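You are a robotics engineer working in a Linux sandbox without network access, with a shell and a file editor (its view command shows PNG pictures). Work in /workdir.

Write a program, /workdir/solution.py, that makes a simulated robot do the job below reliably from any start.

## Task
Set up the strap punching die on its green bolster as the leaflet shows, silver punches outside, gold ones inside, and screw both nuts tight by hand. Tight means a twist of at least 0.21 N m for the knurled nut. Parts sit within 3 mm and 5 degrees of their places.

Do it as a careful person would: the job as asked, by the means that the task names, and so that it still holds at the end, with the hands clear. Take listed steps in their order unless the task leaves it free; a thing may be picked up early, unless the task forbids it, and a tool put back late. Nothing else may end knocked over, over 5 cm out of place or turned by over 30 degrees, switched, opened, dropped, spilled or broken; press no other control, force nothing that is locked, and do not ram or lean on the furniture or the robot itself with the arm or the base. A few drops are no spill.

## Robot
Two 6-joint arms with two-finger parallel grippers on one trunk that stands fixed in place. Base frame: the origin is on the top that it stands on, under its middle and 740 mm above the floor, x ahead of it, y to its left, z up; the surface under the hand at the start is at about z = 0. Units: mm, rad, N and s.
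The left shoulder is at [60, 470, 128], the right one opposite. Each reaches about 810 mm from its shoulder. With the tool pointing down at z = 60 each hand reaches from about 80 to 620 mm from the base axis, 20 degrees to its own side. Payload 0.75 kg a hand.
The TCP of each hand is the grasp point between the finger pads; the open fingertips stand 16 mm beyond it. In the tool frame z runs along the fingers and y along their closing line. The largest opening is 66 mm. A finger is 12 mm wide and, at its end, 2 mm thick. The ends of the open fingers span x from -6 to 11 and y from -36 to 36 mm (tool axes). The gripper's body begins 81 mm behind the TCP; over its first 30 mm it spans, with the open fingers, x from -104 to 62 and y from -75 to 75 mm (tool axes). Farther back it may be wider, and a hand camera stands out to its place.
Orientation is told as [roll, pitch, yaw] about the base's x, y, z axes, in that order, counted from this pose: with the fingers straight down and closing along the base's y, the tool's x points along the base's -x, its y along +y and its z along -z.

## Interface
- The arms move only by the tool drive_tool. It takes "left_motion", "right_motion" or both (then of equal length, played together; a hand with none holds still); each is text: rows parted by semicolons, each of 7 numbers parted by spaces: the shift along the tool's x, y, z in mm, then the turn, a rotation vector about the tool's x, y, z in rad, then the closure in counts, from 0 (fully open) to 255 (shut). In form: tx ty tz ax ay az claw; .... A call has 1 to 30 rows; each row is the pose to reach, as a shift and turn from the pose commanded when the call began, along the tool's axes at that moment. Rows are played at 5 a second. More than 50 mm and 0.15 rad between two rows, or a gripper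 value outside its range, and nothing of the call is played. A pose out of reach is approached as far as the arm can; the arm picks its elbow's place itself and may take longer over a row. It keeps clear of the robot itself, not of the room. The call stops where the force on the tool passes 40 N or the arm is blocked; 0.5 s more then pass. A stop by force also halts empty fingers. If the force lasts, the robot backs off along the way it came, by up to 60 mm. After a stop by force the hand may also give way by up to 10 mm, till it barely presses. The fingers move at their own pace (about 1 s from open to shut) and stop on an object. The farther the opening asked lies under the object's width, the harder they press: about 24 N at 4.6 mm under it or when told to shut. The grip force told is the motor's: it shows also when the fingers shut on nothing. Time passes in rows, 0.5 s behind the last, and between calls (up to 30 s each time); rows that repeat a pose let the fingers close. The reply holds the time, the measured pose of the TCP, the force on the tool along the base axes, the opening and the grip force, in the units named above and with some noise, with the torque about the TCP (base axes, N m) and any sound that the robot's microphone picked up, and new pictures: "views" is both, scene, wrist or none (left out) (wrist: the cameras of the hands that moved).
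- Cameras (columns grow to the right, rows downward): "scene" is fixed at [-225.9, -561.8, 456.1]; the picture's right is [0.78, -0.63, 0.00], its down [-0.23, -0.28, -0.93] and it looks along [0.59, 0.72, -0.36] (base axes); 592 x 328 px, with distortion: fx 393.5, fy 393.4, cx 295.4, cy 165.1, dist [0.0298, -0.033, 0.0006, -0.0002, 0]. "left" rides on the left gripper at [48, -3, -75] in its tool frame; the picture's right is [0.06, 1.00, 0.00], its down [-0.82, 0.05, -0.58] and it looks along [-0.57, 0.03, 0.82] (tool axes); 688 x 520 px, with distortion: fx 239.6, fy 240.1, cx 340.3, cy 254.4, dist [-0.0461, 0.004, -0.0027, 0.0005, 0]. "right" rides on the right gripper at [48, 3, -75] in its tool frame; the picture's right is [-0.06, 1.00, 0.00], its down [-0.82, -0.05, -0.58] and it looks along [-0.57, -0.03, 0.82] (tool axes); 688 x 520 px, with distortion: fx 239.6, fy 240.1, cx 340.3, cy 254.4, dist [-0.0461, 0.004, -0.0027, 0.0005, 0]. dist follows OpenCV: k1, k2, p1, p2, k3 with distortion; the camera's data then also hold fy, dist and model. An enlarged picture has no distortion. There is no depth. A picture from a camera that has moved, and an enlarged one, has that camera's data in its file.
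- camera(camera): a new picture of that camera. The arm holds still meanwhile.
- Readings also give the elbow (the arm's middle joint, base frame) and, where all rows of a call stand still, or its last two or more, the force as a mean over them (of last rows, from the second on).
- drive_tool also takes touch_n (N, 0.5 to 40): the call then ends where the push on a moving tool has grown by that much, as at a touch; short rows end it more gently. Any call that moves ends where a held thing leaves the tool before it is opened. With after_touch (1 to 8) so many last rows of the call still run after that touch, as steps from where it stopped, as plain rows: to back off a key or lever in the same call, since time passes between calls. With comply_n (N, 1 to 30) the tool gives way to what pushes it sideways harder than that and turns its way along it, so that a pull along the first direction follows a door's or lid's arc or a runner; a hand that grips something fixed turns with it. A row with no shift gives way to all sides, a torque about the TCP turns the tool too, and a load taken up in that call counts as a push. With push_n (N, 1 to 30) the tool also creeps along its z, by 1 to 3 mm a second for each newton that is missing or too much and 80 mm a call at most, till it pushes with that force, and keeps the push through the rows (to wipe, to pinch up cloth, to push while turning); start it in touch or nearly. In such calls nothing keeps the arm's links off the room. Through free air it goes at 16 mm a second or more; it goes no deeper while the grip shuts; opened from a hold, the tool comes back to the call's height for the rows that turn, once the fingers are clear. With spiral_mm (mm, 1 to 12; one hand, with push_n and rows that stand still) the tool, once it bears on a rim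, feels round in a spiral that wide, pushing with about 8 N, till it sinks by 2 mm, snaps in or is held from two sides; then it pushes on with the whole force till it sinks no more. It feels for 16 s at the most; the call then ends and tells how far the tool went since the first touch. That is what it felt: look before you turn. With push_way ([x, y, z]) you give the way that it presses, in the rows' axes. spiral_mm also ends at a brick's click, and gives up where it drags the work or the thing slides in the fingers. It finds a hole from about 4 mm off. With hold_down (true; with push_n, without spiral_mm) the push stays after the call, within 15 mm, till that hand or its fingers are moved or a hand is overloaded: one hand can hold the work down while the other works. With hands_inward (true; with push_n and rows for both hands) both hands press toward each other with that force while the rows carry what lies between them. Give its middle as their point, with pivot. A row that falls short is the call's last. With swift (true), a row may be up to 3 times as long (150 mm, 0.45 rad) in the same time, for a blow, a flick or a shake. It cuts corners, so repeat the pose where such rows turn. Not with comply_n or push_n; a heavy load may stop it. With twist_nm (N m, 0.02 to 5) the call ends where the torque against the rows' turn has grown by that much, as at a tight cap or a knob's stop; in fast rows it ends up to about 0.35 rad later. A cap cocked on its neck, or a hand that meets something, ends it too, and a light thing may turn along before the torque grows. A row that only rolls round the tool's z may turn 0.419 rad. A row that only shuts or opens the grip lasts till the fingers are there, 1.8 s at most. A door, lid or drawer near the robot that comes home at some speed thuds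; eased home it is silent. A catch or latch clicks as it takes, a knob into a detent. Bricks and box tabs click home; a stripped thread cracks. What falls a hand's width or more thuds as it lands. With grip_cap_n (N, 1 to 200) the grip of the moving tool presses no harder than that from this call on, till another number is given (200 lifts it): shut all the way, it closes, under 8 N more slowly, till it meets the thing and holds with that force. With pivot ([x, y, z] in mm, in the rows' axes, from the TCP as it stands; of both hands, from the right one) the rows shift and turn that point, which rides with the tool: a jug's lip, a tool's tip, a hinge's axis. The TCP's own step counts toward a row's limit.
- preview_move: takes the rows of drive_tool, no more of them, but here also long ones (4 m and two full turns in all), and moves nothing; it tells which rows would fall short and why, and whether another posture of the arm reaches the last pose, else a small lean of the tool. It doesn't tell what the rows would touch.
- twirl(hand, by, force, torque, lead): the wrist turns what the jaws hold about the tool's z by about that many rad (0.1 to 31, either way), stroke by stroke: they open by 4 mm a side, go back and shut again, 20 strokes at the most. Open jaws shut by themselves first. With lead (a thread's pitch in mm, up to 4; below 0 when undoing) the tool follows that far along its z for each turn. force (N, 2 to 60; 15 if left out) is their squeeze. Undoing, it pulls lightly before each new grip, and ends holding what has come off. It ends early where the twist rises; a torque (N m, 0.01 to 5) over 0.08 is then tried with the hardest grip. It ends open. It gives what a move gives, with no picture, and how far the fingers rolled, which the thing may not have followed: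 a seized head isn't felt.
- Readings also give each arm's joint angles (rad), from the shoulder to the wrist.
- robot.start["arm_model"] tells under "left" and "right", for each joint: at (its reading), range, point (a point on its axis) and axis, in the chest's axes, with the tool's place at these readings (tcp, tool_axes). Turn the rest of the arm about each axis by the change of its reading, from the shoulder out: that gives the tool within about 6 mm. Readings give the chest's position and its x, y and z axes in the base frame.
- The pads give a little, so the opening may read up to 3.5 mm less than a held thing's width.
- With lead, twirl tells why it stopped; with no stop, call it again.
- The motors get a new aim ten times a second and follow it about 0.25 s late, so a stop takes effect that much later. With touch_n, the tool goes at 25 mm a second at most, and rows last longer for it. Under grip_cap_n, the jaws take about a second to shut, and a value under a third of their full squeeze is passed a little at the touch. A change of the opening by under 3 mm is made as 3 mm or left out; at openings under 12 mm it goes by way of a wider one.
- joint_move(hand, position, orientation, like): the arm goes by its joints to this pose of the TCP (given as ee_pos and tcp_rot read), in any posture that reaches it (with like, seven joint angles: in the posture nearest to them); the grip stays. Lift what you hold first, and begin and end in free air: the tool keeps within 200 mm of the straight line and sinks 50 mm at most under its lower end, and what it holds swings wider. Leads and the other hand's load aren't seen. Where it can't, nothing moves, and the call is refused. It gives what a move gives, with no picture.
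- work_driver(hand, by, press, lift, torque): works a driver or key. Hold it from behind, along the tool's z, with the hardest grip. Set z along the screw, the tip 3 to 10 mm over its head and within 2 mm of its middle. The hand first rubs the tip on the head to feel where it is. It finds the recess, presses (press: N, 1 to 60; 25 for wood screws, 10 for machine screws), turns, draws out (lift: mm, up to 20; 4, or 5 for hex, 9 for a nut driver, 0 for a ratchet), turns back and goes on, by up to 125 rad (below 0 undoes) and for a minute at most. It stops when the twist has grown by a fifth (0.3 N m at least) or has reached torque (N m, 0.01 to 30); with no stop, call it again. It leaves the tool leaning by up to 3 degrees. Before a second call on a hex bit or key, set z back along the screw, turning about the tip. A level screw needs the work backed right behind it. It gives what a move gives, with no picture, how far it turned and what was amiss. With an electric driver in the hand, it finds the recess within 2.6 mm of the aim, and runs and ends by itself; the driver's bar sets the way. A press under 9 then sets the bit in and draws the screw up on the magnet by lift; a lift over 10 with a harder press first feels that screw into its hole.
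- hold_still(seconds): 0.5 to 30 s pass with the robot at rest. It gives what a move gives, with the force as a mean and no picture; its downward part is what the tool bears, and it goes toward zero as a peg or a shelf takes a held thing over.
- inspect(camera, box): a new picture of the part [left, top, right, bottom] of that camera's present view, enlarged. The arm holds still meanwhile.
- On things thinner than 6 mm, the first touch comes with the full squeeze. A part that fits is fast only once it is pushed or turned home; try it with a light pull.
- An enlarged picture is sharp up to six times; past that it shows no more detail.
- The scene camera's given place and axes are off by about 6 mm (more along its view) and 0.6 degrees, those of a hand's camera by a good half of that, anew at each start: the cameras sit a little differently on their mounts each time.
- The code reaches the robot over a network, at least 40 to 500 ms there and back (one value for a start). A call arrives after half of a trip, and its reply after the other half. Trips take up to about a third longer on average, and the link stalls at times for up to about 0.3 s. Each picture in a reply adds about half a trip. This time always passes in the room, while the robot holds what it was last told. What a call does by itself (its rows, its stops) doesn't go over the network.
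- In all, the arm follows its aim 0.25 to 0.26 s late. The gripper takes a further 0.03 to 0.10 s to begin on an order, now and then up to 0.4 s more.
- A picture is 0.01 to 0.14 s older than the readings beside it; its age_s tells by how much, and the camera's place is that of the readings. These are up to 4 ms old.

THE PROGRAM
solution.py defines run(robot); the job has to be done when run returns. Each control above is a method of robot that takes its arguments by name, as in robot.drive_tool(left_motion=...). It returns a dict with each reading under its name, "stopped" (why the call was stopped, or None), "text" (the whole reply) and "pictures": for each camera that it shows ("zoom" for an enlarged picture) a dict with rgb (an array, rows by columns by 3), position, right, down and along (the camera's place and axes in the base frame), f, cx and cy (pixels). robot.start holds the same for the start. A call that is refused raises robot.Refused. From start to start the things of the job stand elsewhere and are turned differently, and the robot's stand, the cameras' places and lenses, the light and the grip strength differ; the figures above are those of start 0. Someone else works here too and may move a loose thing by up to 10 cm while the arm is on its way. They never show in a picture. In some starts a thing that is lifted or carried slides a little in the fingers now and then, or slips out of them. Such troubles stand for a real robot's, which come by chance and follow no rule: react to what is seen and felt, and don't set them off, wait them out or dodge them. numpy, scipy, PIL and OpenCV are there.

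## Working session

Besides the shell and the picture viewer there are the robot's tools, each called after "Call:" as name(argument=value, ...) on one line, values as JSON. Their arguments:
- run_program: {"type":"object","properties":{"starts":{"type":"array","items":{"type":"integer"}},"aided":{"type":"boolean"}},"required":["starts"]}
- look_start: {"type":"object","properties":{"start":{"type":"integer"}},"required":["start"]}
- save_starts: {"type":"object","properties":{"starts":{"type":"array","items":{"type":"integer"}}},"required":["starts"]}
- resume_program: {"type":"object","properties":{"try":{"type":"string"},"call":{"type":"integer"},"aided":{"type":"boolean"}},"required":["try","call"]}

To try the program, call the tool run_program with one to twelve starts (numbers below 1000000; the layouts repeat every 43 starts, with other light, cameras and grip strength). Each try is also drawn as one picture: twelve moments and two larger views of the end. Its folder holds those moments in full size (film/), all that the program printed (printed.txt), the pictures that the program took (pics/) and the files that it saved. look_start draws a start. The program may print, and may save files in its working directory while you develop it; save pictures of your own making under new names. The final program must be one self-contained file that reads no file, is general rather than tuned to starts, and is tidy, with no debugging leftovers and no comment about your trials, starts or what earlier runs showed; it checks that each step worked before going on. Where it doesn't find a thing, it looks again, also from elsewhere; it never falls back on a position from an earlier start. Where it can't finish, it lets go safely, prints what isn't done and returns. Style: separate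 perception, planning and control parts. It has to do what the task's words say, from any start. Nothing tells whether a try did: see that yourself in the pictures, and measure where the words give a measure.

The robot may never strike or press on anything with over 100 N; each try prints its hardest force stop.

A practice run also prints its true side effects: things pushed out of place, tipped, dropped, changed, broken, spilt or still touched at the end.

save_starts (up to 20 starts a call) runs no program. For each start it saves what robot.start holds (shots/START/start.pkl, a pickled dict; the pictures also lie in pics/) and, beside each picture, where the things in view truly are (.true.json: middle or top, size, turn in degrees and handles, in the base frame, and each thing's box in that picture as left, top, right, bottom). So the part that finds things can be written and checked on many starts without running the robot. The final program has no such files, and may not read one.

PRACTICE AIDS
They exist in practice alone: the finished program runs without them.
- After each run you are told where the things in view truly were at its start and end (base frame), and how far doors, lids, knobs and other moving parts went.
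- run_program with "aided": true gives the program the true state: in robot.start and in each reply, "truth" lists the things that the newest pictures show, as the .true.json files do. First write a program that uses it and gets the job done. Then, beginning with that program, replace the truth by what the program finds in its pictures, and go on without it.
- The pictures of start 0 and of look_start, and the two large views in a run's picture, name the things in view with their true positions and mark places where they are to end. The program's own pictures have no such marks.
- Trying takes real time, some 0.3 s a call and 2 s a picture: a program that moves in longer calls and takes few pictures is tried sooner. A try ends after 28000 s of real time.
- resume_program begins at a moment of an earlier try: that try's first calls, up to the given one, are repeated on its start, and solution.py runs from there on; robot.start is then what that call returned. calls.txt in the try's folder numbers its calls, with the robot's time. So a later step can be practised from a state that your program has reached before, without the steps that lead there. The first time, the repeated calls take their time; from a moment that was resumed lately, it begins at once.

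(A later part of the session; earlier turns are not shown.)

```bash
cd /workdir && cat src/h_job.py
```

```text
# ======================================================================================
# The job
# ======================================================================================


@dataclass(eq=False)
class Seat:
    """Where a part belongs in the frame of a base, and the height at which it begins to go in or on."""
    kind: Kind
    base: Thing
    x: float
    y: float
    z: float
    entry: float
    slack: float
    drop: float = 0.0
    part: Thing = None

    def frame(self, base_pose=None):
        return (self.base.pose if base_pose is None else base_pose) @ flat(self.x, self.y, 0, self.z)

    @property
    def station(self):
        return Station(self.frame(), self.entry + HOVER - self.z, self.drop)


HOVER = 9.0
ENLARGED = (PEG, *PUNCHES, BUSH, SPRING)


def die_steps(bolster):
    """The leaflet's steps in their order."""
    def on_pillars(kind, z, slack, drop=0.0):
        return [Seat(kind, bolster, 0, side * PILLAR_Y, z, STUD_TOP, slack, drop) for side in SIDES]

    def in_plate(kind, y):
        return [Seat(kind, bolster, 0, side * y, 30, 50, 0.9) for side in SIDES]

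    return [[Seat(PAD, bolster, 0, 0, POCKET_FLOOR, BOLSTER_TOP, 0.6)],
            [Seat(PEG, bolster, x, y, 8, BOLSTER_TOP, 0.7) for x, y in PEG_HOLES],
            on_pillars(BUSH, BOLSTER_TOP, 1.6, 14),
            [Seat(PLATE, bolster, 0, 0, 38, STUD_TOP, 1.4)],
            in_plate(GOLD_PUNCH, INNER_Y),
            in_plate(SILVER_PUNCH, OUTER_Y),
            on_pillars(SPRING, 50, 1.6),
            [Seat(BAR, bolster, 0, 0, 90, STUD_TOP, 1.4)],
            on_pillars(NUT, 100, 0.7)]


def trace(*a, **k):
    pass


class Job:
    SURVEY = ((230, 390, 250, -0.2), (400, 370, 250, 0.2), (350, 150, 250, 0.45), (370, 130, 250, 0),
              (220, 130, 250, -0.05), (160, 170, 240, -0.4))
    MOST_SETBACKS = 10
    STROKE, PITCH, TWIST = 2.8, 1.25, 0.33

    def __init__(self, robot):
        start = robot.start
        kinematics = {hand: Kinematics(start["arm_model"][hand], start["chest position"]) for hand in HANDS}
        self.calibration = Calibration(kinematics)
        self.planner = Planner(kinematics)
        self.arms = {hand: Arm(robot, hand, kinematics[hand], self.calibration) for hand in HANDS}
        self.bolster = Thing(BOLSTER, np.eye(4))
        self.steps = die_steps(self.bolster)
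        self.things, self.ruled_out, self.background = [], [], None
        self.arm = self.part = self.hold = self.origin = None
        self.setbacks = 0

    # ---- what is where ---------------------------------------------------------------

    @property
    def seats(self):
        return [seat for step in self.steps for seat in step]

    def loose(self, kind):
        return [thing for thing in self.things if thing.kind is kind and all(thing is not seat.part for seat in self.seats)]

    def others(self, part):
        return [thing for thing in self.things if thing is not part]

    def heights(self, without=None):
        return HeightMap(self.background, self.others(without)) if self.things else None

    def park(self, arm):
        arm.set_opening(FULL_OPENING)
        arm.travel(pose(tool_rotation(0), (260, 440 * SIDES[HANDS.index(arm.hand)], 260)), self.heights())

    def use(self, hand):
        if self.arm and self.arm.hand != hand:
            self.park(self.arm)
        self.arm = self.arms[hand]
        return self.arm

    def look_from(self, hand, tool):
        self.use(hand).travel(tool, self.heights())
        return self.arm.look()

    def look_around(self, hand):
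        side = SIDES[HANDS.index(hand)]
        return [self.look_from(hand, pose(tool_rotation(0, lean), (x, y * side, z))) for x, y, z, lean in self.SURVEY]

    def calibrate(self):
        for arm in self.arms.values():
            arm.anchor()
            self.park(arm)
        views = []
        for hand, arm in self.arms.items():
            own = self.look_around(hand)
            self.calibration.add_fingers(own)
            arm.tint = table_tint([self.calibration.correct(view) for view in own])
            for view in own:
                view.tint = arm.tint
            views += own
        if not calibrate_on_bolster(self.calibration, views):
            raise Setback("the bolster was not found")
        for hand in HANDS[::-1]:
            views += [self.look_from(hand, tool) for tool in self.planner.bolster_viewpoints(hand, self.calibration.bolster)]
        calibrate_on_bolster(self.calibration, views)
        self.bolster.pose = self.calibration.bolster
        return views

    def take_stock(self, views):
        fixed = [self.bolster] + [seat.part for seat in self.seats if seat.part]
        wanted = [seat.kind for seat in self.seats if not seat.part]
        fixtures = fixture_heights(views, [arm.kinematics.shoulder for arm in self.arms.values()])
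        self.things = fixed + take_inventory(views, wanted, fixed, self.ruled_out,
                                             lambda points: fixtures[HeightMap.cells(points)] < 20)
        self.background = np.maximum(fixtures, clutter_heights(views, self.things))
        trace("survey", views=views)

    # ---- taking and carrying ---------------------------------------------------------

    def source(self, part, heights):
        return Station(part.pose, max(35, heights.top_under(part) + 10 - part.position[2]))

    def plan(self, part, seat):
        heights = self.heights(part)
        stops = [] if part.kind.has_shank else self.planner.free_spots(part.kind, heights)
        return self.planner.route(part.kind, self.source(part, heights), seat.station, heights, stops)

    def sight(self, part, shift, least):
        """Corrects a loose part's place from a new picture; gives its pose at the height that the hand has to go by."""
        view = self.arm.look()
        fit = fit_thing(view, part, level_spread(part.kind, shift, shift / 100, 1.2), self.things)
        trace("pick", view=view, things=[Thing(part.kind, fit.pose)], others=self.things, support=fit.support, moved=fit.pose[:3, 3] - part.position)
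        if fit.support < least:
            self.ruled_out.append(part)
            raise Setback(f"the {part.kind.name} is not where it was")
        part.pose = shifted(fit.pose, EZ * (part.position[2] - fit.pose[2, 3]))
        return fit.pose

    def grasp(self, part, stance):
        arm, kind = self.use(stance.hand), part.kind
        grip = inv(part.pose) @ stance.tool
        arm.set_opening(FULL_OPENING)
        arm.travel(shifted(stance.tool, EZ * 70), self.heights())
        self.sight(part, 4, 0.5)
        arm.set_opening(stance.opening)
        arm.glide(shifted(part.pose @ grip, EZ * 30))
        arm.settle()
        tool = self.sight(part, 1.5, 0.4) @ grip
        arm.glide(tool, 12)
        trace("down", miss=arm.tool[:3, 3] - tool[:3, 3])
        seen = self.sight(part, 1.5, 0.35)
        arm.move_fingers(0)
        trace("grip", opening=arm.opening, miss=arm.tool[:3, 3] - tool[:3, 3])
        self.part, self.origin, self.hold = part, part.pose, inv(arm.tool) @ seen
        self.hold[1, 3] = 0
        if not self.holding():
            raise Setback(f"the fingers did not close on the {kind.name}")
        return tool

    def holding(self):
        return self.part is not None and abs(self.arm.opening - grip_width(self.part.kind) + 1.2) < 3

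    def check_hold(self):
        """Finds how the part sits in the hand now; returns a whole picture of that moment."""
        kind, view = self.part.kind, self.arm.look()
        if not self.holding():
            raise Setback(f"the {kind.name} has slipped out of the fingers")
        close = self.arm.look(view.box_round(apply(view.tool @ self.hold, (0, 0, kind.body.top / 2)))) if kind in ENLARGED else view
        fit = fit_in_hand(close, kind, self.hold, self.others(self.part))
        hold = inv(close.tool) @ fit.pose
        trace("hand", view=close, things=[Thing(kind, fit.pose)], support=fit.support, sought=fit.sought, hold=None,
              change=to_six(pose(position=-PADS) @ hold @ inv(self.hold) @ pose(position=PADS)) * [1, 1, 1, 57, 57, 57])
        if fit.support > 0.4:
            self.hold = hold
        self.part.pose = view.tool @ self.hold
        return view

    def pick_up(self, part, stance):
        rise = self.source(part, self.heights(part)).rise
        tool = self.grasp(part, stance)
        self.arm.glide(shifted(tool, EZ * rise), 10)
        self.check_hold()

    def carry_over(self, station, height):
        """Carries the part to above a station, in a stance that suits the way it sits in the hand."""
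        kind, heights = self.part.kind, self.heights(self.part)
        stances = (self.planner.stance(self.arm.hand, kind, replace(station, drop=station.drop + extra), self.hold, heights, False)
                   for extra in (0, 2, 4, 7))
        stance = next(filter(None, stances), None)
        if stance is None or kind is NUT and station.pose[2, 3] > 0 and stance.tool[2, 2] > -np.cos(0.08):
            raise Setback(f"the {kind.name} sits too askew in the hand")
        self.arm.travel(shifted(stance.tool, EZ * height), heights, thing_points(Thing(kind, self.hold), 8.0))
        return stance

    def tool_for(self, frame, stance):
        """The tool's pose that brings the held part to a pose, as near to the stance as the part's symmetry allows."""
        planned = stance.tool[:3, :3] @ self.hold[:3, :3]
        spin = wrap(np.arctan2(planned[1, 0] - planned[0, 1], planned[0, 0] + planned[1, 1]) - yaw_of(frame))
        spin = spin if self.part.kind.is_round else np.pi * round(spin / np.pi)
        return frame @ flat(0, 0, spin) @ inv(self.hold)

    def has_swung(self, stance):
        return norm(to_six(inv(stance.hold) @ self.hold) / (8, 8, 8, 0.1, 0.1, 1)) > 1

    def release(self, opening, rise=45.0):
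        self.arm.move_fingers(opening)
        self.part = None
        self.arm.glide(shifted(self.arm.tool, EZ * rise), 15)

    def leave_here(self, opening):
        lying = self.arm.tool @ self.hold
        self.part.pose = flat(*lying[:2, 3], yaw_of(lying))
        self.release(opening)

    def set_down(self, station):
        for _ in range(3):
            stance = self.carry_over(station, 20)
            self.check_hold()
            if not self.has_swung(stance):
                break
        self.arm.glide(shifted(self.tool_for(station.pose, stance), EZ * (stance.drop - 3)), 6)
        self.leave_here(stance.opening)

    def drag(self, part, leg):
        tool = self.grasp(part, leg.take)
        self.arm.glide(shifted(tool, leg.leave.tool[:3, 3] - leg.take.tool[:3, 3] + EZ), 6)
        self.leave_here(leg.leave.opening)

    # ---- fitting parts ---------------------------------------------------------------

    def seat_in_view(self, view, seat):
        """The seat's pose as this view has it."""
        fit = fit_thing(view, seat.base, spread_of(1, 1, 0.8, 0.003, 0.003, 0.004), self.things)
        frame = seat.frame(fit.pose)
        shown = [Thing(seat.base.kind, fit.pose)]
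        if seat.base is self.bolster and seat.kind in PUNCHES:
            plate = fit_thing(view, Thing(PLATE, fit.pose @ flat(0, 0, 0, 38)), spread_of(0.7, 0.7, yaw=0.006),
                              [thing for thing in self.things if thing.kind is not PLATE])
            frame = seat.frame(plate.pose @ flat(0, 0, 0, -38))
            shown.append(Thing(PLATE, plate.pose))
        trace("seat", view=view, things=shown, others=self.things, support=fit.support, off=frame[:3, 3] - seat.frame()[:3, 3])
        return frame

    def line_up(self, seat, stance):
        """Hovers until the part, lowered by the shoulder alone, would meet its seat's entry; gives the seat's pose."""
        arm, kind = self.arm, seat.kind
        for attempt in range(8):
            frame = self.seat_in_view(self.check_hold(), seat)
            if self.has_swung(stance):
                return None
            entry = shifted(frame, EZ * (seat.entry - seat.z))
            goal = self.tool_for(entry, stance)
            landing = arm.kinematics.forward(arm.raised(arm.angles, entry[2, 3] - self.part.position[2]))
            miss = to_six(inv(goal @ self.hold) @ landing @ self.hold)
            error = norm(miss[:2]) + (0 if kind.is_round else abs(miss[5]) * kind.body.half_y * 0.7)
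            trace("line", error=error, miss=miss * [1, 1, 1, 57, 57, 57], dq=(arm.aim - arm.angles) * 1000)
            if error < seat.slack * (1 + 0.1 * attempt) and norm(miss[3:5]) < 0.03 or attempt == 7:
                return frame
            arm.learn(0.4)
            arm.steady(arm.raised(arm.kinematics.inverse(goal), HOVER))

    def depth(self, seat):
        """How far the whole of the part has got past its seat's entry; minus infinity if it is askew or beside it."""
        offset = inv(self.seat_in_view(self.check_hold(), seat)) @ self.part.pose
        reach = 0 if seat.kind.is_round else 0.85 * seat.kind.body.half_y
        ends = apply(offset, [(0, reach, 0), (0, -reach, 0)])
        trace("depth", at=offset[:3, 3], tilt=np.degrees(tilt_of(offset)))
        if tilt_of(offset) > 0.11 or norm(offset[:2, 3]) > 3.5:
            return -np.inf
        return seat.entry - seat.z - ends[:, 2].max()

    def enter(self, seat):
        """Starts the held part into its seat; gives the stance and the seat's pose."""
        arm, stance = self.arm, None
        for _ in range(6):
            if stance is None or self.has_swung(stance):
                stance = self.carry_over(seat.station, seat.station.rise + 3)
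                arm.steady(arm.raised(arm.kinematics.inverse(shifted(stance.tool, EZ * (seat.entry - seat.z))), HOVER))
                arm.learn()
                arm.steady()
            frame = self.line_up(seat, stance)
            if frame is None:
                continue
            hover = arm.aim
            for extra in (HOVER + 7, 6):
                arm.dip(extra)
                depth = self.depth(seat)
                trace("dip", depth=depth, force=arm.reading[arm.hand + "_force"])
                if depth > 2.5:
                    return stance, frame
                if depth == -np.inf:
                    break
            arm.follow([(arm.aim + hover) / 2, hover])
            arm.steady()
        raise Setback(f"the {seat.kind.name} would not go into place")

    def insert(self, seat):
        arm, part = self.arm, self.part
        stance, frame = self.enter(seat)
        if seat.kind is NUT:
            self.screw_down(seat)
        else:
            tool = self.tool_for(shifted(frame, EZ * (stance.drop - 3)), stance)
            arm.glide(tool, 8)
            trace("home", miss=arm.tool[:3, 3] - tool[:3, 3], force=arm.reading[arm.hand + "_force"])
        part.pose = seat.frame()
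        self.release(stance.opening, max(45, seat.entry - seat.z))
        if seat.kind is NUT:
            arm.anchor()
        arm.move_fingers(FULL_OPENING)
        self.check_seat(seat, part)

    def check_seat(self, seat, part):
        """Takes the part for seated if it shows there; if it has stuck on the way in, it counts as loose again."""
        kind, view = part.kind, self.arm.look()
        frame = self.seat_in_view(view, seat)
        if kind in ENLARGED:
            view = self.arm.look(view.box_round(apply(frame, (0, 0, kind.body.top))))
        fit = fit_over_seat(view, kind, frame, seat.entry - seat.z, self.others(part))
        offset = inv(frame) @ fit.pose
        trace("check", view=view, things=[Thing(kind, fit.pose)], others=self.things, support=fit.support,
              off=to_six(offset) * [1, 1, 1, 57, 57, 57])
        if fit.support < 0.45:
            raise Setback(f"the {kind.name} does not show in its place")
        proud = apply(offset, kind.body.outline(0)[0])[:, 2].max()
        if proud < 3 and norm(offset[:2, 3]) < 3 and tilt_of(offset) < 0.09:
            seat.part = part
        else:
            part.pose = seat.frame() @ offset
            self.note(f"the {kind.name} is not home yet")

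    def regrip_nut(self, seat):
        """Opens, turns back, centres the hand on the nut and grips it again; gives the nut's height over its seat."""
        arm, nut = self.arm, self.part
        arm.move_fingers(grip_width(NUT) + 12)
        arm.roll_to(-self.STROKE)
        view = arm.look()
        frame = self.seat_in_view(view, seat)
        guess = Thing(NUT, shifted(frame, EZ * (nut.position[2] - frame[2, 3] - 1)))
        fit = fit_thing(view, guess, spread_of(0.4, 0.4, 2, 0.01, 0.01), self.others(nut))
        trace("nut", view=view, things=[Thing(NUT, fit.pose)], support=fit.support, at=fit.pose[:3, 3] - frame[:3, 3])
        if fit.support < 0.45:
            self.part = None
            raise Setback("the knurled nut has not stayed on its stud")
        nut.pose, self.hold = fit.pose, hold_on(NUT)
        spin = yaw_of(arm.kinematics.forward(arm.aim) @ self.hold)
        goal = flat(*nut.position[:2], spin, nut.position[2]) @ inv(self.hold)
        for _ in range(3):
            miss = (goal - arm.tool)[:3, 3]
            trace("miss", miss=miss)
            if norm(miss * (1, 1, 0.6)) < 1.3:
                break
            arm.steady(arm.kinematics.inverse(goal))
            arm.learn(0.4)
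        arm.move_fingers(0)
        return nut.position[2] - frame[2, 3]

    def tighten(self):
        """Turns on in small steps until the wrist holds the full twist; gives the twist."""
        for _ in range(14):
            self.arm.roll_to(self.arm.aim[5] + 0.015)
            trace("twist", twist=self.arm.twist, lag=(self.arm.aim[5] - self.arm.angles[5]) * 1000, roll=self.arm.angles[5] * 1000, at=self.arm.tool[:3, 3], w=self.arm.opening)
            if self.arm.twist >= self.TWIST:
                break
        return self.arm.twist

    def screw_down(self, seat):
        """Runs the nut down stroke by stroke, the first one backward to square it on the thread."""
        arm, gap = self.arm, seat.entry - seat.z
        arm.roll_to(-self.STROKE)
        for _ in range(18):
            stopped = arm.roll_to(self.STROKE, 0.4 if gap > 4 else 0.19, twist_nm=0.2)
            trace("stroke", stopped=stopped, roll=arm.angles[5], at=arm.tool[:3, 3], twist=arm.twist)
            gap = self.regrip_nut(seat)
            if stopped and gap < 3.5 and self.tighten() >= self.TWIST:
                return
            if not stopped:
                arm.dip(self.PITCH)
        raise Setback("the knurled nut would not come tight")

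    # ---- the course of the work ------------------------------------------------------

    def advance(self, step):
        """Brings one of a step's parts one leg nearer to its seat."""
        seats = [seat for seat in step if seat.part is None]
        parts = self.loose(step[0].kind)
        if not parts:
            raise Setback(f"no {step[0].kind.name} was found")
        legs = {(part, seat): self.plan(part, seat) for part in parts for seat in seats}
        pairs = min((list(zip(parts, order)) for order in itertools.permutations(seats)),
                    key=lambda pairs: sum(min(legs[pair].cost, 1e3) for pair in pairs))
        part, seat = min(pairs, key=lambda pair: legs[pair].cost)
        leg = legs[part, seat]
        trace("plan", kind=part.kind.name, y=seat.y, cost=leg.cost, to=leg.end and leg.end.pose[:3, 3], drag=leg.dragged,
              how=leg.take and (leg.take.hand, int(np.degrees(np.arcsin(-leg.take.hold[0, 2])))))
        if leg.take is None:
            raise Setback(f"the {part.kind.name} cannot be reached")
        if leg.dragged:
            return self.drag(part, leg)
        self.pick_up(part, leg.take)
        if np.allclose(leg.end.pose, seat.frame()):
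            self.insert(seat)
        else:
            self.set_down(leg.end)

    def put_back(self):
        """Returns the held part to where it was taken from."""
        kind = self.part.kind
        if kind.has_shank:
            stand, = self.loose(STAND)
            x, y, z = apply(inv(stand.pose), self.origin[:3, 3])
            x, y = min(STAND_HOLES, key=lambda hole: np.hypot(hole[0] - x, hole[1] - y))
            self.insert(Seat(kind, stand, x, y, depth_in_stand(kind), STAND_TOP, 1.0))
        else:
            self.set_down(Station(self.origin, 35))

    def recover(self):
        """Frees the hand; what it does not hold any more is looked for anew."""
        arm = self.arm
        if self.holding():
            arm.glide(shifted(arm.tool, EZ * self.source(self.part, self.heights(self.part)).rise), 10)
            arm.anchor()
            self.check_hold()
            self.put_back()
        else:
            self.release(min(arm.opening + 8, FULL_OPENING), np.clip(190 - arm.tool[2, 3], 1, 70))
            arm.anchor()
            arm.set_opening(FULL_OPENING)
            self.take_stock([view for hand in sorted(HANDS, key=lambda hand: hand != arm.hand) for view in self.look_around(hand)])

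    def note(self, trouble):
        print(f"Setback: {trouble}")
        trace("setback", what=str(trouble))
        self.setbacks += 1

    def assemble(self):
        troubled = False
        for step in self.steps:
            while any(seat.part is None for seat in step):
                if self.setbacks > self.MOST_SETBACKS:
                    raise Setback("too many setbacks")
                try:
                    if troubled:
                        self.recover()
                    troubled = False
                    self.advance(step)
                except Setback as setback:
                    self.note(setback)
                    troubled = True
        self.park(self.arm)

    def run(self):
        self.take_stock(self.calibrate())
        self.assemble()


def run(robot):
    Job(robot).run()
```

```bash
cd /workdir && cat src/c_vision.py
```

```text
# ======================================================================================
# Perception: pictures, and fitting a model's edges to them
# ======================================================================================


class View:
    """A picture of a hand's camera with the readings that go with it."""

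    def __init__(self, picture, hand, angles, read_tool, opening):
        self.hand, self.angles, self.opening = hand, angles, opening
        self.rgb = picture["rgb"]
        self.focal = np.array([picture["f"], picture.get("fy", picture["f"])])
        self.centre = np.array([picture["cx"], picture["cy"]])
        self.distortion = np.array(picture.get("dist", np.zeros(5)), float)
        u, _, vt = np.linalg.svd(np.c_[picture["right"], picture["down"], picture["along"]])
        self.told_mount = inv(read_tool) @ pose(u @ vt, picture["position"])
        self.tool, self.mount = read_tool, self.told_mount
        self.tint = np.ones(3)

    def colours(self):
        return Colours(self, self.tint)

    @property
    def camera(self):
        return self.tool @ self.mount

    def pixels(self, points):
        """Where points given in the camera's frame show."""
        x, y = (points[..., i] / np.maximum(points[..., 2], 1e-3) for i in (0, 1))
        k1, k2, p1, p2, _ = self.distortion
        r2 = np.minimum(x * x + y * y, 5)
        radial = 1 + k1 * r2 + k2 * r2 * r2
        return np.stack([x * radial + 2 * p1 * x * y + p2 * (r2 + 2 * x * x),
                         y * radial + p1 * (r2 + 2 * y * y) + 2 * p2 * x * y], -1) * self.focal + self.centre

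    def project(self, points):
        return self.pixels(apply(inv(self.camera), points))

    def box_round(self, point, share=1 / 3):
        """A part of the picture that has a point in its middle."""
        size = np.array(self.rgb.shape[1::-1])
        corner = np.clip(self.project(point) - size * share / 2, 0, size * (1 - share))
        return np.r_[corner, corner + size * share]

    def covers(self, pixels, margin=3):
        return np.all((pixels >= margin) & (pixels < np.array(self.rgb.shape[1::-1]) - 1 - margin), -1)

    def shows(self, points):
        """Which points of the room are in the picture and not behind a finger."""
        local = apply(inv(self.camera), points)
        return (local[..., 2] > 10) & self.covers(self.pixels(local)) & ~self.behind_fingers(local)

    def behind_fingers(self, local, margin=1.2):
        """Sight lines are cut with the plane of the fingertips and held against the fingers' outline there."""
        eye = self.mount[:3, 3]
        points = apply(self.mount, local)

        def on_plane(p):
            return eye + (p - eye) * (FINGER_NEAR[2] - eye[2]) / np.maximum(p[..., 2:] - eye[2], 1e-3)

        hits, hidden = on_plane(points), np.zeros(local.shape[:-1], bool)
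        for side in SIDES:
            corners = on_plane(finger_outline(side, self.opening))
            inside = np.ones_like(hidden)
            for start, end in zip(corners, corners[1:]):
                inside &= (hits - start) @ np.cross(EZ, unit(end - start)) * side < margin
            hidden |= inside
        return hidden


def sample(image, pixels, smooth=cv2.INTER_LINEAR):
    grid = np.clip(pixels, -9, 9999).reshape(-1, pixels.shape[-2], 2).astype(np.float32)
    values = cv2.remap(image, grid[..., 0], grid[..., 1], smooth, borderMode=cv2.BORDER_REPLICATE)
    return values.reshape(pixels.shape[:-1] + image.shape[2:])


FINGER_NEAR, FINGER_FAR = np.array([8.98, 0, 16.08]), np.array([-1.45, 0, 16.4])
PADS = np.array([3.0, 0, 9])


def finger_outline(side, opening):
    """A finger's outline as its camera sees it: up its back, across its end, down its far edge."""
    near, far = FINGER_NEAR + EY * side * opening / 2, FINGER_FAR + EY * side * opening / 2
    return np.array([near + 40 * np.array([0.18, side * 0.494, -1]), near,
                     far, far + 50 * np.array([-0.367, side * 0.102, -1])])


@dataclass
class Edges:
    """Points on a model's edges. Polarity is 1 where it gets lighter along the normal, -1 darker, 0 unknown."""
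    points: np.ndarray
    tangents: np.ndarray
    normals: np.ndarray
    polarity: np.ndarray

    @staticmethod
    def join(pieces):
        return Edges(*(np.concatenate([np.broadcast_to(piece[i], (len(piece[0]),) + shape) for piece in pieces])
                       for i, shape in enumerate(((3,), (3,), (3,), ()))))

    def only(self, keep):
        return Edges(self.points[keep], self.tangents[keep], self.normals[keep], self.polarity[keep])


def finger_edges(opening):
    pieces = []
    for side in SIDES:
        corners = finger_outline(side, opening)
        for start, end, count, normal in zip(corners, corners[1:], (22, 12, 26), (EX, -side * EY, -side * EY)):
            pieces.append((np.linspace(start, end, count + 4)[2:-2], unit(end - start), normal, 1))
    return Edges.join(pieces)


def kind_edges(kind, eye):
    """The rims, holes and flanks of a thing that face an eye given in the thing's frame."""
    pieces = []

    def rim(prism, z, polarity, facing_only=False):
        points, normals = prism.outline(z)
        keep = np.sum(unit(eye - points) * normals, 1) > 0.12 if facing_only else slice(None)
        pieces.append((points[keep], np.cross(EZ, normals[keep]), normals[keep], polarity))

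    for solid in kind.solids:
        others = [other for other in kind.solids if other is not solid]
        if solid.fillet:
            points, normals = solid.outline(solid.top - solid.fillet)
            sight = unit(eye - points)
            slope = np.clip(np.arctan2(-np.sum(sight * normals, 1), sight[:, 2]), 0.3, np.pi / 2)[:, None]
            points = points + solid.fillet * (normals * (np.cos(slope) - 1) + EZ * np.sin(slope))
            pieces.append((points, np.cross(EZ, normals), normals, 0))
        elif not any(other.contains(np.array([solid.x, solid.y, solid.top + 1])) for other in others):
            rim(solid, solid.top, 0, eye[2] < solid.top)
            if solid.chamfer:
                rim(solid, solid.top - solid.chamfer, 0, True)
        if kind.name not in (BOLSTER.name, STAND.name):
            if not any(other.contains(np.array([solid.x, solid.y, solid.bottom - 1])) and other.radius > solid.radius
                       for other in others):
                rim(solid, solid.bottom, 0, eye[2] > solid.bottom)
        toward = eye[:2] - (solid.x, solid.y)
        if solid.radius == solid.half_x and norm(toward) > 2.5 * solid.radius:
            heights = np.linspace(solid.bottom + solid.point + 2, solid.top - 2,
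                                  int(np.clip((solid.top - solid.bottom) / 2, 6, 16)))
            for side in SIDES:
                angle = np.arctan2(toward[1], toward[0]) + side * np.arccos(solid.radius / norm(toward))
                normal = np.array([np.cos(angle), np.sin(angle), 0])
                pieces.append((normal * solid.radius + (solid.x, solid.y, 0) + heights[:, None] * EZ, EZ, normal, 0))
    for hole in kind.holes:
        rim(hole, hole.top, 1)
    for label in kind.labels:
        rim(label, label.top, -1)
    return Edges.join(pieces)


def in_sight(points, eye, things):
    """Which points no solid of the things hides from the eye."""
    steps = np.r_[1.0, np.arange(2.5, 135, 2.0)]
    rays = points[:, None] + unit(eye - points)[:, None] * steps[:, None]
    clear = np.ones(len(points), bool)
    for thing in things:
        local = apply(inv(thing.pose), rays)
        for solid in thing.kind.solids:
            clear &= ~solid.contains(local, -0.15).any(1)
    return clear


@dataclass
class Fit:
    """A fitted pose, what the picture tells of its six numbers, how many of its edge points show, and how plainly."""
    pose: np.ndarray
    information: np.ndarray
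    found: int
    sought: int
    clarity: float = 0.0

    @property
    def support(self):
        return self.found / max(self.sought, 12)

    @property
    def merit(self):
        return self.found - 0.6 * (self.sought - self.found)


class EdgeScan:
    """The picture's contrast along the normals of a model's edges."""

    STEP = 0.5

    def __init__(self, view, in_camera, edges, reach):
        self.pixels = view.pixels(apply(in_camera, edges.points))

        def moved(change):
            return (view.pixels(apply(in_camera, edges.points + 0.01 * change)) - self.pixels) / 0.01

        along = unit(moved(edges.tangents))
        self.across = np.c_[along[:, 1], -along[:, 0]]
        self.across *= np.where(np.sum(moved(edges.normals) * self.across, 1) < 0, -1, 1)[:, None]
        by_shift = np.stack([np.sum(moved(axis) * self.across, 1) for axis in np.eye(3)], 1)
        self.jacobian = np.c_[by_shift, np.cross(edges.points, by_shift)]
        offsets = np.arange(-np.ceil(reach) - 1.5, np.ceil(reach) + 1.51, self.STEP)
        line = self.pixels[:, None] + self.across[:, None] * offsets[:, None]
        image = view.rgb.astype(np.float32)
        profile = sum(sample(image, line + along[:, None] * k, cv2.INTER_CUBIC) for k in (-1, 0, 1)) / 3
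        slope = (profile[:, 4:] - profile[:, :-4] + profile[:, 3:-1] - profile[:, 1:-3]) / 3
        grey = slope.mean(-1)
        self.offsets = offsets[2:-2]
        self.contrast = np.sqrt(grey ** 2 + 3 * np.sum((slope - grey[..., None]) ** 2, -1))
        self.contrast[grey * edges.polarity[:, None] < 0] = 0

    def peaks(self, reach):
        """For each point the offset of the likeliest edge, and its contrast, which is 0 where there is none."""
        left, middle, right = self.contrast[:, :-2], self.contrast[:, 1:-1], self.contrast[:, 2:]
        is_peak = (middle >= left) & (middle >= right) & (middle > 2.5)
        best = np.argmax(np.sqrt(middle) * is_peak * np.exp(-0.5 * (self.offsets[1:-1] / reach) ** 2), 1)
        a, b, c, found = (values[np.arange(len(best)), best] for values in (left, middle, right, is_peak))
        return self.offsets[best + 1] + self.STEP / 2 * (a - c) / np.minimum(a - 2 * b + c, -1e-6), b * found

    def likeliest(self, spread):
        """The mix of the spread's columns that puts most edge points on contrast, by narrowing random draws."""
        gains = self.jacobian @ spread
        ridge = self.contrast / (self.contrast + 8)
        ridge = (ridge - 0.7 * cv2.blur(ridge, (13, 1))).astype(np.float32)
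        draws = np.random.default_rng(0)
        pool = draws.normal(size=(3000, spread.shape[1])) * 1.3
        width = np.percentile(norm(gains, axis=1), 80)
        for share in (0.3, 0.2, 0.12, 0.07, 0.04):
            evidence = cv2.GaussianBlur(ridge, (0, 1), max(0.6 * share * width / self.STEP, 0.8))
            columns = np.clip(np.rint((pool @ gains.T - self.offsets[0]) / self.STEP), 0, len(self.offsets) - 1)
            score = evidence[np.arange(len(gains)), columns.astype(int)].mean(1) - 0.002 * np.sum(pool ** 2, 1)
            best = pool[np.argsort(-score)[:30]]
            pool = np.vstack([best, np.repeat(best, 40, 0) + draws.normal(size=(1200, best.shape[1])) * share])
        return best[0]


def fit_edges(view, edges_at, guess, spread):
    """Moves a model from a guessed pose in the room, within a spread (6 x n, its own frame), onto the picture.

    edges_at(pose) gives the edges that show at a pose.
    """
    to_camera, mix, current = inv(view.camera), np.zeros(spread.shape[1]), guess
    fit = Fit(guess, np.zeros((6, 6)), 0, 0)
    edges = edges_at(current)
    if len(edges.points) < 8:
        return fit
    gains = norm(EdgeScan(view, to_camera @ current, edges, 1).jacobian @ spread, axis=1)
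    if np.percentile(gains, 80) > 0.7:
        mix = EdgeScan(view, to_camera @ current, edges, min(3 * gains.max(), 70) + 3).likeliest(spread)
    for step, reach in enumerate((3.0, 2.5, 2.0, 1.5, 1.5)):
        current = guess @ to_pose(spread @ mix)
        edges = edges_at(current) if step in (0, 2) else edges
        if len(edges.points) < 8:
            return fit
        scan = EdgeScan(view, to_camera @ current, edges, reach)
        offsets, contrast = scan.peaks(reach)
        weights = (contrast > 0) / (1 + (offsets / (0.3 * reach)) ** 2) / 0.6 ** 2
        gains = scan.jacobian @ spread
        mix = mix + np.linalg.solve(gains.T * weights @ gains + np.eye(len(mix)), gains.T @ (weights * offsets) - mix)
    hits = contrast[(contrast > 0) & (np.abs(offsets) < 0.8)]
    return Fit(guess @ to_pose(spread @ mix), scan.jacobian.T * weights @ scan.jacobian, len(hits), len(offsets),
               np.sum(hits / (hits + 8)) / (len(offsets) + 15))


def fit_thing(view, thing, spread, others=()):
    """Fits a thing to a picture; the other things only hide parts of it."""
    eye = view.camera[:3, 3]
    near = [other for other in others if other is not thing and norm(other.position - thing.position) < 260]

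    def edges_at(frame):
        edges = kind_edges(thing.kind, apply(inv(frame), eye))
        edges = edges.only(view.shows(apply(frame, edges.points)))
        return edges.only(in_sight(apply(frame, edges.points), eye, [Thing(thing.kind, frame), *near]))

    return fit_edges(view, edges_at, thing.pose, spread)


def spread_of(x=0.0, y=0.0, z=0.0, roll=0.0, pitch=0.0, yaw=0.0):
    sizes = np.array([x, y, z, roll, pitch, yaw])
    return np.diag(sizes)[:, sizes > 0]


def level_spread(thing, shift, turn_by=0.0, rise=0.0, tilt=0.0):
    """The spread of a thing that may have slid and turned on the top that it lies on."""
    turn_by *= is_on_side(thing.pose) or not thing.kind.is_round
    level = flat(*thing.middle[:2], yaw_of(thing.pose), thing.middle[2])
    return carried(inv(thing.pose) @ level) @ spread_of(shift, shift, rise, tilt, 0, turn_by)


def fit_in_hand(view, kind, hold, others=()):
    """Fits a held thing near its last hold, else where a slide or a swing between the pads would have put it."""
    def fit_from(guess):
        spread = carried(inv(guess) @ pose(position=PADS)) @ spread_of(1.3, 0.5, 1.3, 0.012, 0.03, 0.01)
        return fit_thing(view, Thing(kind, view.tool @ guess), spread, others)

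    best = fit_from(hold)
    if best.support < 0.7:
        down = -view.tool[2, :3]
        wider = max((fit_from(pose(turn(EY * swing), PADS + slide * down) @ pose(position=-PADS) @ hold)
                     for swing in (0, 0.08, -0.08, 0.18, -0.18, 0.3, -0.3, 0.44, -0.44) for slide in (-3, 0.5, 4, 8)),
                    key=lambda fit: fit.merit)
        if wider.merit > best.merit + 0.28 * best.sought:
            best = fit_from(inv(view.tool) @ wider.pose)
    return best


def fit_over_seat(view, kind, frame, height, others):
    """Fits a part in its seat, else up to some height over it."""
    def fit_at(z):
        return fit_thing(view, Thing(kind, shifted(frame, EZ * z)), spread_of(1, 1, 2, 0.03, 0.03, 0.01), others)

    best = fit_at(0)
    if best.support < 0.75:
        higher = max((fit_at(z) for z in np.arange(3.5, height + 4, 3.5)), key=lambda fit: fit.merit)
        if higher.merit > best.merit + 0.2 * best.sought:
            best = higher
    return best
```

```bash
cd /workdir && cat src/d_colour.py src/e_calibration.py
```

```text
# ======================================================================================
# Perception: colours, and finding things on the table
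# ======================================================================================

TABLE_X, TABLE_Y = (-20.0, 600.0), (-620.0, 620.0)


def table_grid(x_range, y_range, z, cell):
    xs, ys = np.arange(*x_range, cell), np.arange(*y_range, cell)
    return np.stack(np.meshgrid(xs, ys, [z], indexing="ij"), -1)[:, :, 0]


def table_tint(views):
    """The table's colour as one camera renders it, scaled to a mean of 1."""
    grid = table_grid((60, 480), (-560, 560), 0, 8)
    colours = np.vstack([sample(view.rgb, view.project(grid))[view.shows(grid)] for view in views]) + 1.0
    tints = colours / colours.mean(1, keepdims=True)
    tint = np.median(tints, 0)
    for width in (0.1, 0.05):
        tint = np.median(tints[norm(tints - tint, axis=1) < width], 0)
    return tint


def ramp(values, low, high):
    return np.clip((values - low) / (high - low), 0, 1)


class Colours:
    """For each colour name, how much each pixel of a view has it, from 0 to 1."""

    def __init__(self, view, tint):
        image = cv2.GaussianBlur(view.rgb.astype(np.float32), (0, 0), 0.7) / tint.astype(np.float32)
        hue, _, value = cv2.split(cv2.cvtColor(image, cv2.COLOR_RGB2HSV))
        vivid = (value - image.min(-1)) / (value + 12)
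        light = np.log(image.mean(-1) + 4)
        glare = ramp(view.rgb.max(-1).astype(np.float32), 240, 250) * ramp(vivid, 0.4, 0.3)
        plain = np.maximum(ramp(vivid, 0.2, 0.12), glare)
        lighter = light - self.table_light(view, light, vivid < 0.08)
        sparkle = cv2.GaussianBlur(np.abs(light - cv2.GaussianBlur(light, (0, 0), 3)), (0, 0), 2)

        def hues(low, high):
            return ramp(np.abs(wrap(hue - (low + high) / 2, 360)), (high - low) / 2 + 3, (high - low) / 2 - 3)

        maps = {
            "green": hues(130, 185) * ramp(vivid, 0.1, 0.18),
            "blue": hues(195, 245) * ramp(vivid, 0.2, 0.35),
            "red": hues(-20, 14) * ramp(vivid, 0.25, 0.4),
            "wood": hues(17, 40) * ramp(vivid, 0.2, 0.3),
            "gold": np.maximum(hues(33, 66) * ramp(vivid, 0.25, 0.4), 0.6 * glare),
            "white": plain * ramp(lighter, 0.08, 0.22),
            "black": ramp(vivid, 0.3, 0.2) * ramp(lighter, -0.2, -0.45),
            "light": ramp(lighter, -1.4, 0.3),
            "steel": plain * ramp(sparkle, 0.025, 0.1),
            "plain": plain,
            "glare": glare,
            "table": ramp(vivid, 0.16, 0.1) * ramp(lighter, -0.6, -0.4) * ramp(lighter, 0.25, 0.15),
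        }
        self.maps = {name: np.rint(255 * shares).astype(np.uint8) for name, shares in maps.items()}

    def share(self, colour, pixels):
        return sample(self.maps[colour], pixels) / 255

    @staticmethod
    def table_light(view, light, grey):
        """The bare table's brightness across the picture, bridged over whatever lies on it."""
        small, grey = light[::6, ::6], grey[::6, ::6]
        grid = table_grid((0, 500), (-620, 620), 0, 5)
        columns, rows = np.rint(view.project(grid)[view.shows(grid)] / 6).astype(int).T
        on_table = np.zeros(small.shape, np.uint8)
        on_table[np.minimum(rows, len(small) - 1), np.minimum(columns, small.shape[1] - 1)] = 1
        usable = (cv2.morphologyEx(on_table, cv2.MORPH_CLOSE, np.ones((5, 5))) > 0) & grey & (small > 4)
        level = np.full_like(small, np.median(small[usable]) if usable.any() else 5)
        for width, blur in ((0.25, 16), (0.18, 10), (0.14, 8)):
            weights = (usable & (np.abs(small - level) < width)).astype(np.float32)
            level = ((cv2.GaussianBlur(small * weights, (0, 0), blur) + 1e-3 * level)
                     / (cv2.GaussianBlur(weights, (0, 0), blur) + 1e-3))
        return cv2.resize(level, light.shape[::-1])


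def colour_plan(views, colour, grid):
    """A colour's share at level points, over all views, the steep and near ones counting most; and which are seen."""
    total, weights = np.zeros(grid.shape[:2]), np.zeros(grid.shape[:2])
    for view in views:
        sight = view.camera[:3, 3] - grid
        weight = view.shows(grid) * (sight[..., 2] / norm(sight, axis=-1)) ** 6 / np.sum(sight ** 2, -1)
        total += weight * view.colours.share(colour, view.project(grid))
        weights += weight
    return (total / (weights + 1e-15)).astype(np.float32), (weights > 0).astype(np.float32)


def plan_matches(views, kind, count, x_range=TABLE_X, y_range=TABLE_Y, base=0.0, is_free=None):
    """Level poses at which a patch of the kind's colour and plan shows, the best first, with their scores."""
    body = kind.body
    cell = 1.5 if kind is NUT else 2.0 if kind.is_round else 3.0
    size = np.ceil((np.hypot(body.half_x + abs(body.x), body.half_y) + 20) / cell) * cell
    height = body.top if kind in (NUT, BOLSTER) else (body.bottom + body.top) / 2
    grid = table_grid(np.add(x_range, (-size, size)), np.add(y_range, (-size, size)), base + height, cell)
    colour, seen = colour_plan(views, kind.colour, grid)
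    patch = table_grid((-size, size + cell / 2), (-size, size + cell / 2), 0, cell)

    def share(values, mask):
        mask = mask.astype(np.float32) / mask.sum()
        part = cv2.filter2D(seen, -1, mask)
        return cv2.filter2D(values, -1, mask) / np.maximum(part, 1e-3), part

    scores, yaws = [], [0.0] if kind.is_round else np.radians(np.arange(-90, 90, 4))
    for yaw in yaws:
        local = apply(flat(0, 0, -yaw), patch)
        distance = body.plan_distance(local)
        holes = np.zeros(distance.shape, bool)
        for hole in kind.holes:
            holes |= (hole.plan_distance(local) < -1) & (hole.bottom == 0)
        gap = 3 + 0.2 * (body.top - body.bottom)
        inside, visible = share(colour, (distance < -1) & ~holes)
        score = inside - share(colour, holes if kind is NUT else (distance > gap) & (distance < gap + 8))[0]
        if kind is NUT:
            score = 1.5 * score * share(colour_plan(views, "plain", grid)[0], distance < -1)[0] ** 3
        scores.append(score * ramp(visible, 0.3, 0.9))
    best, which, matches = np.max(scores, 0), np.argmax(scores, 0), []
    if is_free:
        best *= is_free(grid)
    border = int(size / cell)
    best[:border], best[-border:], best[:, :border], best[:, -border:] = 0, 0, 0, 0
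    for _ in range(count):
        index = np.unravel_index(np.argmax(best), best.shape)
        if best[index] < 0.2:
            break
        frame = flat(*grid[index][:2], yaws[which[index]], base)
        matches.append((float(best[index]), frame))
        best[body.plan_distance(apply(inv(frame), grid)) < body.half_x] = 0
    return matches


def best_views(views, thing, count):
    """The views that show most of a thing, the nearest first."""
    points = apply(thing.pose, thing.kind.body.outline(thing.kind.body.top)[0])
    worth = [view.shows(points).mean() ** 3 * view.focal[0] / norm(view.camera[:3, 3] - points.mean(0)) ** 2
             for view in views]
    return [views[i] for i in np.argsort(worth)[::-1][:count] if worth[i] > 0.25 * max(worth) > 0]


def find_things(views, kind, count, known, is_free):
    """Upright things of a kind that show on the table by colour, plan and edges, the surest first."""
    found = []
    for score, frame in plan_matches(views, kind, count + 5, is_free=is_free):
        thing = Thing(kind, frame)
        if any(overlap(thing, other) for other in known):
            continue
        fits = [fit_thing(view, thing, level_spread(thing, 2.5, 0.035), known) for view in best_views(views, thing, 3)]
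        if fits:
            thing.pose = max(fits, key=lambda fit: fit.found).pose
            found.append((np.sqrt(min(score, 0.8) / 0.8) * np.mean([fit.support for fit in fits]), thing))
    found.sort(key=lambda pair: -pair[0])
    trace("found", kind=kind.name, scores=[(round(float(score), 2), *map(int, thing.position[:2])) for score, thing in found[:count + 2]])
    return [thing for score, thing in found[:count] if score > (0.3 if kind is NUT else 0.53)]


def overlap(thing, other):
    """Whether the middle of a thing lies within another."""
    return bool(other.kind.body.contains(apply(inv(other.pose), thing.middle), 2))


def body_colour(views, thing, colour):
    """How much of a colour a thing's body shows, glare left aside."""
    total = weight = 0.0
    for view in views:
        points = apply(thing.pose, surface_points(thing.kind.body, 2.0)[None] * (0.6, 0.6, 1))
        pixels = view.project(points)
        usable = view.shows(points) * (1 - view.colours.share("glare", pixels))
        total += np.sum(usable * view.colours.share(colour, pixels))
        weight += usable.sum()
    return total / (weight + 1e-6)


def colour_match(views, thing):
    """From 0 to 1; bare steel mirrors what is round it and only has to be not gold."""
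    if thing.kind in (SILVER_PUNCH, NUT):
        return ramp(body_colour(views, thing, "gold"), 0.6, 0.2)
    return ramp(body_colour(views, thing, thing.kind.colour), 0.2, 0.6)


def stand_contents(views, stand, kinds):
    """Deals the wanted pegs and punches to the stand's holes by the colour and shape of the heads that show."""
    def support(near, thing):
        return sum(fit_thing(view, thing, level_spread(stand, 1.5), [stand]).support for view in near) / 4

    things, scores = [], []
    for x, y in STAND_HOLES:
        options = {kind: Thing(kind, stand.pose @ flat(x, y, 0, depth_in_stand(kind))) for kind in (PEG, *PUNCHES)}
        near = best_views(views, options[GOLD_PUNCH], 4)
        shapes = {kind: support(near, thing) for kind, thing in options.items()}
        empty = support(near, Thing(EMPTY_HOLE, stand.pose @ flat(x, y)))
        trace("slot", empty=empty, shapes=np.array(list(shapes.values())), gold=colour_match(near, options[GOLD_PUNCH]), at=options[PEG].position)
        if max(shapes.values()) > max(empty - 0.15, 0.4):
            things.append([options[kind] for kind in kinds])
            scores.append([shapes[kind] + colour_match(near, options[kind]) for kind in kinds])
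    dealt = linear_sum_assignment(np.reshape(scores, (len(things), len(kinds))), maximize=True)
    return [things[hole][column] for hole, column in zip(*dealt)]


def take_inventory(views, wanted, known, is_free):
    """Finds the stand with what hangs in it, and the wanted parts that stand upright on the table."""
    found = [Thing(STAND, block.pose) for block in find_things(views, replace(STAND, holes=()), 1, known, is_free)]
    if found:
        found += stand_contents(views, found[0], [kind for kind in wanted if kind.has_shank])
    for kind in (PLATE, PAD, BAR, SPRING, BUSH, NUT):
        if kind in wanted:
            found += find_things(views, kind, wanted.count(kind), known + found, is_free)
    return found


def stray_places(views, kind, known, is_free):
    """Spots on the table or on top of other things where a patch of a part's size and colour shows."""
    if not kind.is_round:
        return [frame for _, frame in plan_matches(views, kind, 4, is_free=is_free)]
    height = tipped(kind, np.pi / 2)[2, 3]
    on_side = Kind(kind.name, "steel" if kind is NUT else kind.colour, (rod(2 * kind.body.radius, height - 5, height + 5),))
    tops = [thing for thing in known if not thing.kind.is_round]

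    def over(thing, points):
        return thing.kind.body.plan_distance(apply(inv(thing.pose), points)) < 0

    def on_table(points):
        return is_free(points) & ~np.any([over(top, points) for top in tops], 0)

    matches = []
    for shape in (kind, on_side):
        matches += plan_matches(views, shape, 8, is_free=on_table)
        for top in tops:
            corners = thing_points(top, 10.0)
            matches += plan_matches(views, shape, 6 if top.kind is STAND else 2, *zip(corners.min(0)[:2], corners.max(0)[:2]),
                                    top.position[2] + top.kind.body.top, functools.partial(over, top))
    places = []
    for _, frame in sorted(matches, key=lambda match: -match[0]):
        if all(norm(frame[:3, 3] - place[:3, 3]) > 6 for place in places):
            places.append(frame)
    return places


def clarity_in(views, thing, others):
    """How plainly a thing's edges show in the views that should show it best."""
    fits = [fit_thing(view, thing, level_spread(thing, 1.2, 0.03, 1), others) for view in best_views(views, thing, 3)]
    return sum(fit.clarity for fit in fits) / max(len(fits), 1)


def best_guess(views, kind, guesses, others):
    """The part in the guessed pose that fits the views best, and how plainly it shows."""
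    def fitted(guess):
        thing = Thing(kind, guess)
        spread = level_spread(thing, 3, 0.15) if kind.is_round else level_spread(thing, 4, 0.04, 4, 0.04)
        return [fit_thing(view, thing, spread, others) for view in best_views(views, thing, 1)]

    fits = sorted((fit for guess in guesses for fit in fitted(guess)), key=lambda fit: -fit.clarity)
    parts = [Thing(kind, fit.pose) for fit in fits[:3 + len(fits) // 10]]
    return max(((clarity_in(views, part, others) * (0.4 + 0.6 * colour_match(views, part)), part) for part in parts),
               key=lambda pair: pair[0], default=(0.0, None))


def stray_leads(views, first_views, kind, known, is_free):
    """Places where a part may have come to lie, each as the poses that it may have; what is new there comes first."""
    leads = []
    for place in stray_places(views, kind, known, is_free):
        guesses = [place @ resting for resting in resting_poses(kind)]
        clarity, part = best_guess(views, kind, guesses, known)
        if clarity > 0.18:
            leads.append((clarity - 0.8 * clarity_in(first_views, part, known), [part.pose] + guesses))
            trace("lead", clarity=clarity, new=leads[-1][0], at=part.middle.round(), tilt=np.degrees(tilt_of(part.pose)))
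    return [guesses for _, guesses in sorted(leads, key=lambda lead: -lead[0])]
# ======================================================================================
# Perception: where the hands and their cameras truly are
# ======================================================================================


class Calibration:
    """Each arm's joint offsets and camera mount, and the bolster's place, from pictures of bolster and fingers."""

    EXPECTED = np.array([0.02, 0.012, 0.012, 0.05, 0.03, 0.04, 4, 3, 4, 0.006, 0.006, 0.006])
    UNMODELLED = np.array([0.4, 0.4, 0.4, 0.0015, 0.0015, 0.0015])
    CAMERA = pose(position=(48, 0, -75))

    def __init__(self, kinematics):
        self.kinematics = kinematics
        self.values = np.zeros(3 + 2 * 12)
        self.finger_fits, self.bolster_fits = {}, {}

    @property
    def bolster(self):
        return flat(*self.values[:3])

    def arm_values(self, hand, values=None):
        start = 3 + 12 * HANDS.index(hand)
        return (self.values if values is None else values)[start:start + 12]

    def offsets(self, hand):
        return self.arm_values(hand)[:6]

    def mount_error(self, hand, values=None):
        return self.CAMERA @ to_pose(self.arm_values(hand, values)[6:]) @ inv(self.CAMERA)

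    def poses(self, view, values=None):
        tool = self.kinematics[view.hand].forward(view.angles + self.arm_values(view.hand, values)[:6])
        return tool, self.mount_error(view.hand, values) @ view.told_mount

    def correct(self, view):
        view.tool, view.mount = self.poses(view)
        return view

    def add_fingers(self, views):
        """The open fingers stand out best in the lighter values of several pictures."""
        view = copy.copy(views[0])
        view.rgb = np.percentile([each.rgb for each in views], 70, axis=0)
        view.tool, view.mount = np.eye(4), view.told_mount
        edges = finger_edges(view.opening)
        fit = fit_edges(view, lambda _: edges, np.eye(4), spread_of(4, 4, 6, 0.003, 0.003, 0.003))
        fit = fit_edges(view, lambda _: edges, fit.pose, spread_of(1, 1, 2, 0.01, 0.01, 0.01))
        if fit.support > 0.7:
            self.finger_fits[view.hand] = (fit.pose, self.weights(fit, np.array([0.3, 0.2, 0.3] + [0.002] * 3)))
            self.arm_values(view.hand)[6:] = to_six(inv(self.CAMERA) @ inv(fit.pose) @ self.CAMERA)
        return fit

    def add_bolster(self, view, fit):
        self.bolster_fits[view] = (inv(view.camera) @ fit.pose, self.weights(fit, self.UNMODELLED))

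    @staticmethod
    def weights(fit, noise):
        return inv(np.linalg.cholesky(inv(fit.information + 1e-6 * np.eye(6)) + np.diag(noise ** 2)))

    def misfits(self, values):
        bolster = flat(*values[:3])
        result = [weights @ to_six(self.mount_error(hand, values) @ seen)
                  for hand, (seen, weights) in self.finger_fits.items()]
        for view, (seen, weights) in self.bolster_fits.items():
            tool, mount = self.poses(view, values)
            result.append(weights @ to_six(inv(tool @ mount @ seen) @ bolster))
        return np.concatenate(result + [values[3:] / np.tile(self.EXPECTED, 2)])

    def solve(self):
        if not self.values[:3].any():
            view, (seen, _) = next(iter(self.bolster_fits.items()))
            first = view.camera @ seen
            self.values[:3] = *first[:2, 3], yaw_of(first)
        scale = np.r_[5, 5, 0.02, self.EXPECTED, self.EXPECTED]
        for loss in ("soft_l1", "cauchy"):
            self.values = least_squares(self.misfits, self.values, loss=loss, f_scale=2.0, x_scale=scale,
                                        max_nfev=25).x


def calibrate_on_bolster(calibration, views):
    """Fits the bolster in every view that shows enough of it, first by its colour, then from the solution."""
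    for view in views:
        if view in calibration.bolster_fits:
            continue
        calibration.correct(view)
        matches = plan_matches([view], BOLSTER, 1, (150, 470), (-350, 350))
        if matches and matches[0][0] > 0.5:
            thing = Thing(BOLSTER, matches[0][1])
            thing.pose = fit_thing(view, thing, spread_of(4, 4, 8, 0.04, 0.04, 0.025)).pose
            fit = fit_thing(view, thing, spread_of(1.5, 1.5, 3, 0.02, 0.02, 0.01))
            if fit.support > 0.75 and fit.found > 150:
                calibration.add_bolster(view, fit)
    if not calibration.bolster_fits:
        return False
    calibration.solve()
    for size in (2.0, 1.0):
        for view in views:
            fit = fit_thing(calibration.correct(view), Thing(BOLSTER, calibration.bolster),
                            size * spread_of(1.5, 1.5, 1.5, 0.006, 0.006, 0.006))
            calibration.bolster_fits.pop(view, None)
            if fit.support > 0.7 and fit.found > 100:
                calibration.add_bolster(view, fit)
        calibration.solve()
    for view in views:
        calibration.correct(view)
    return bool(calibration.bolster_fits)
```

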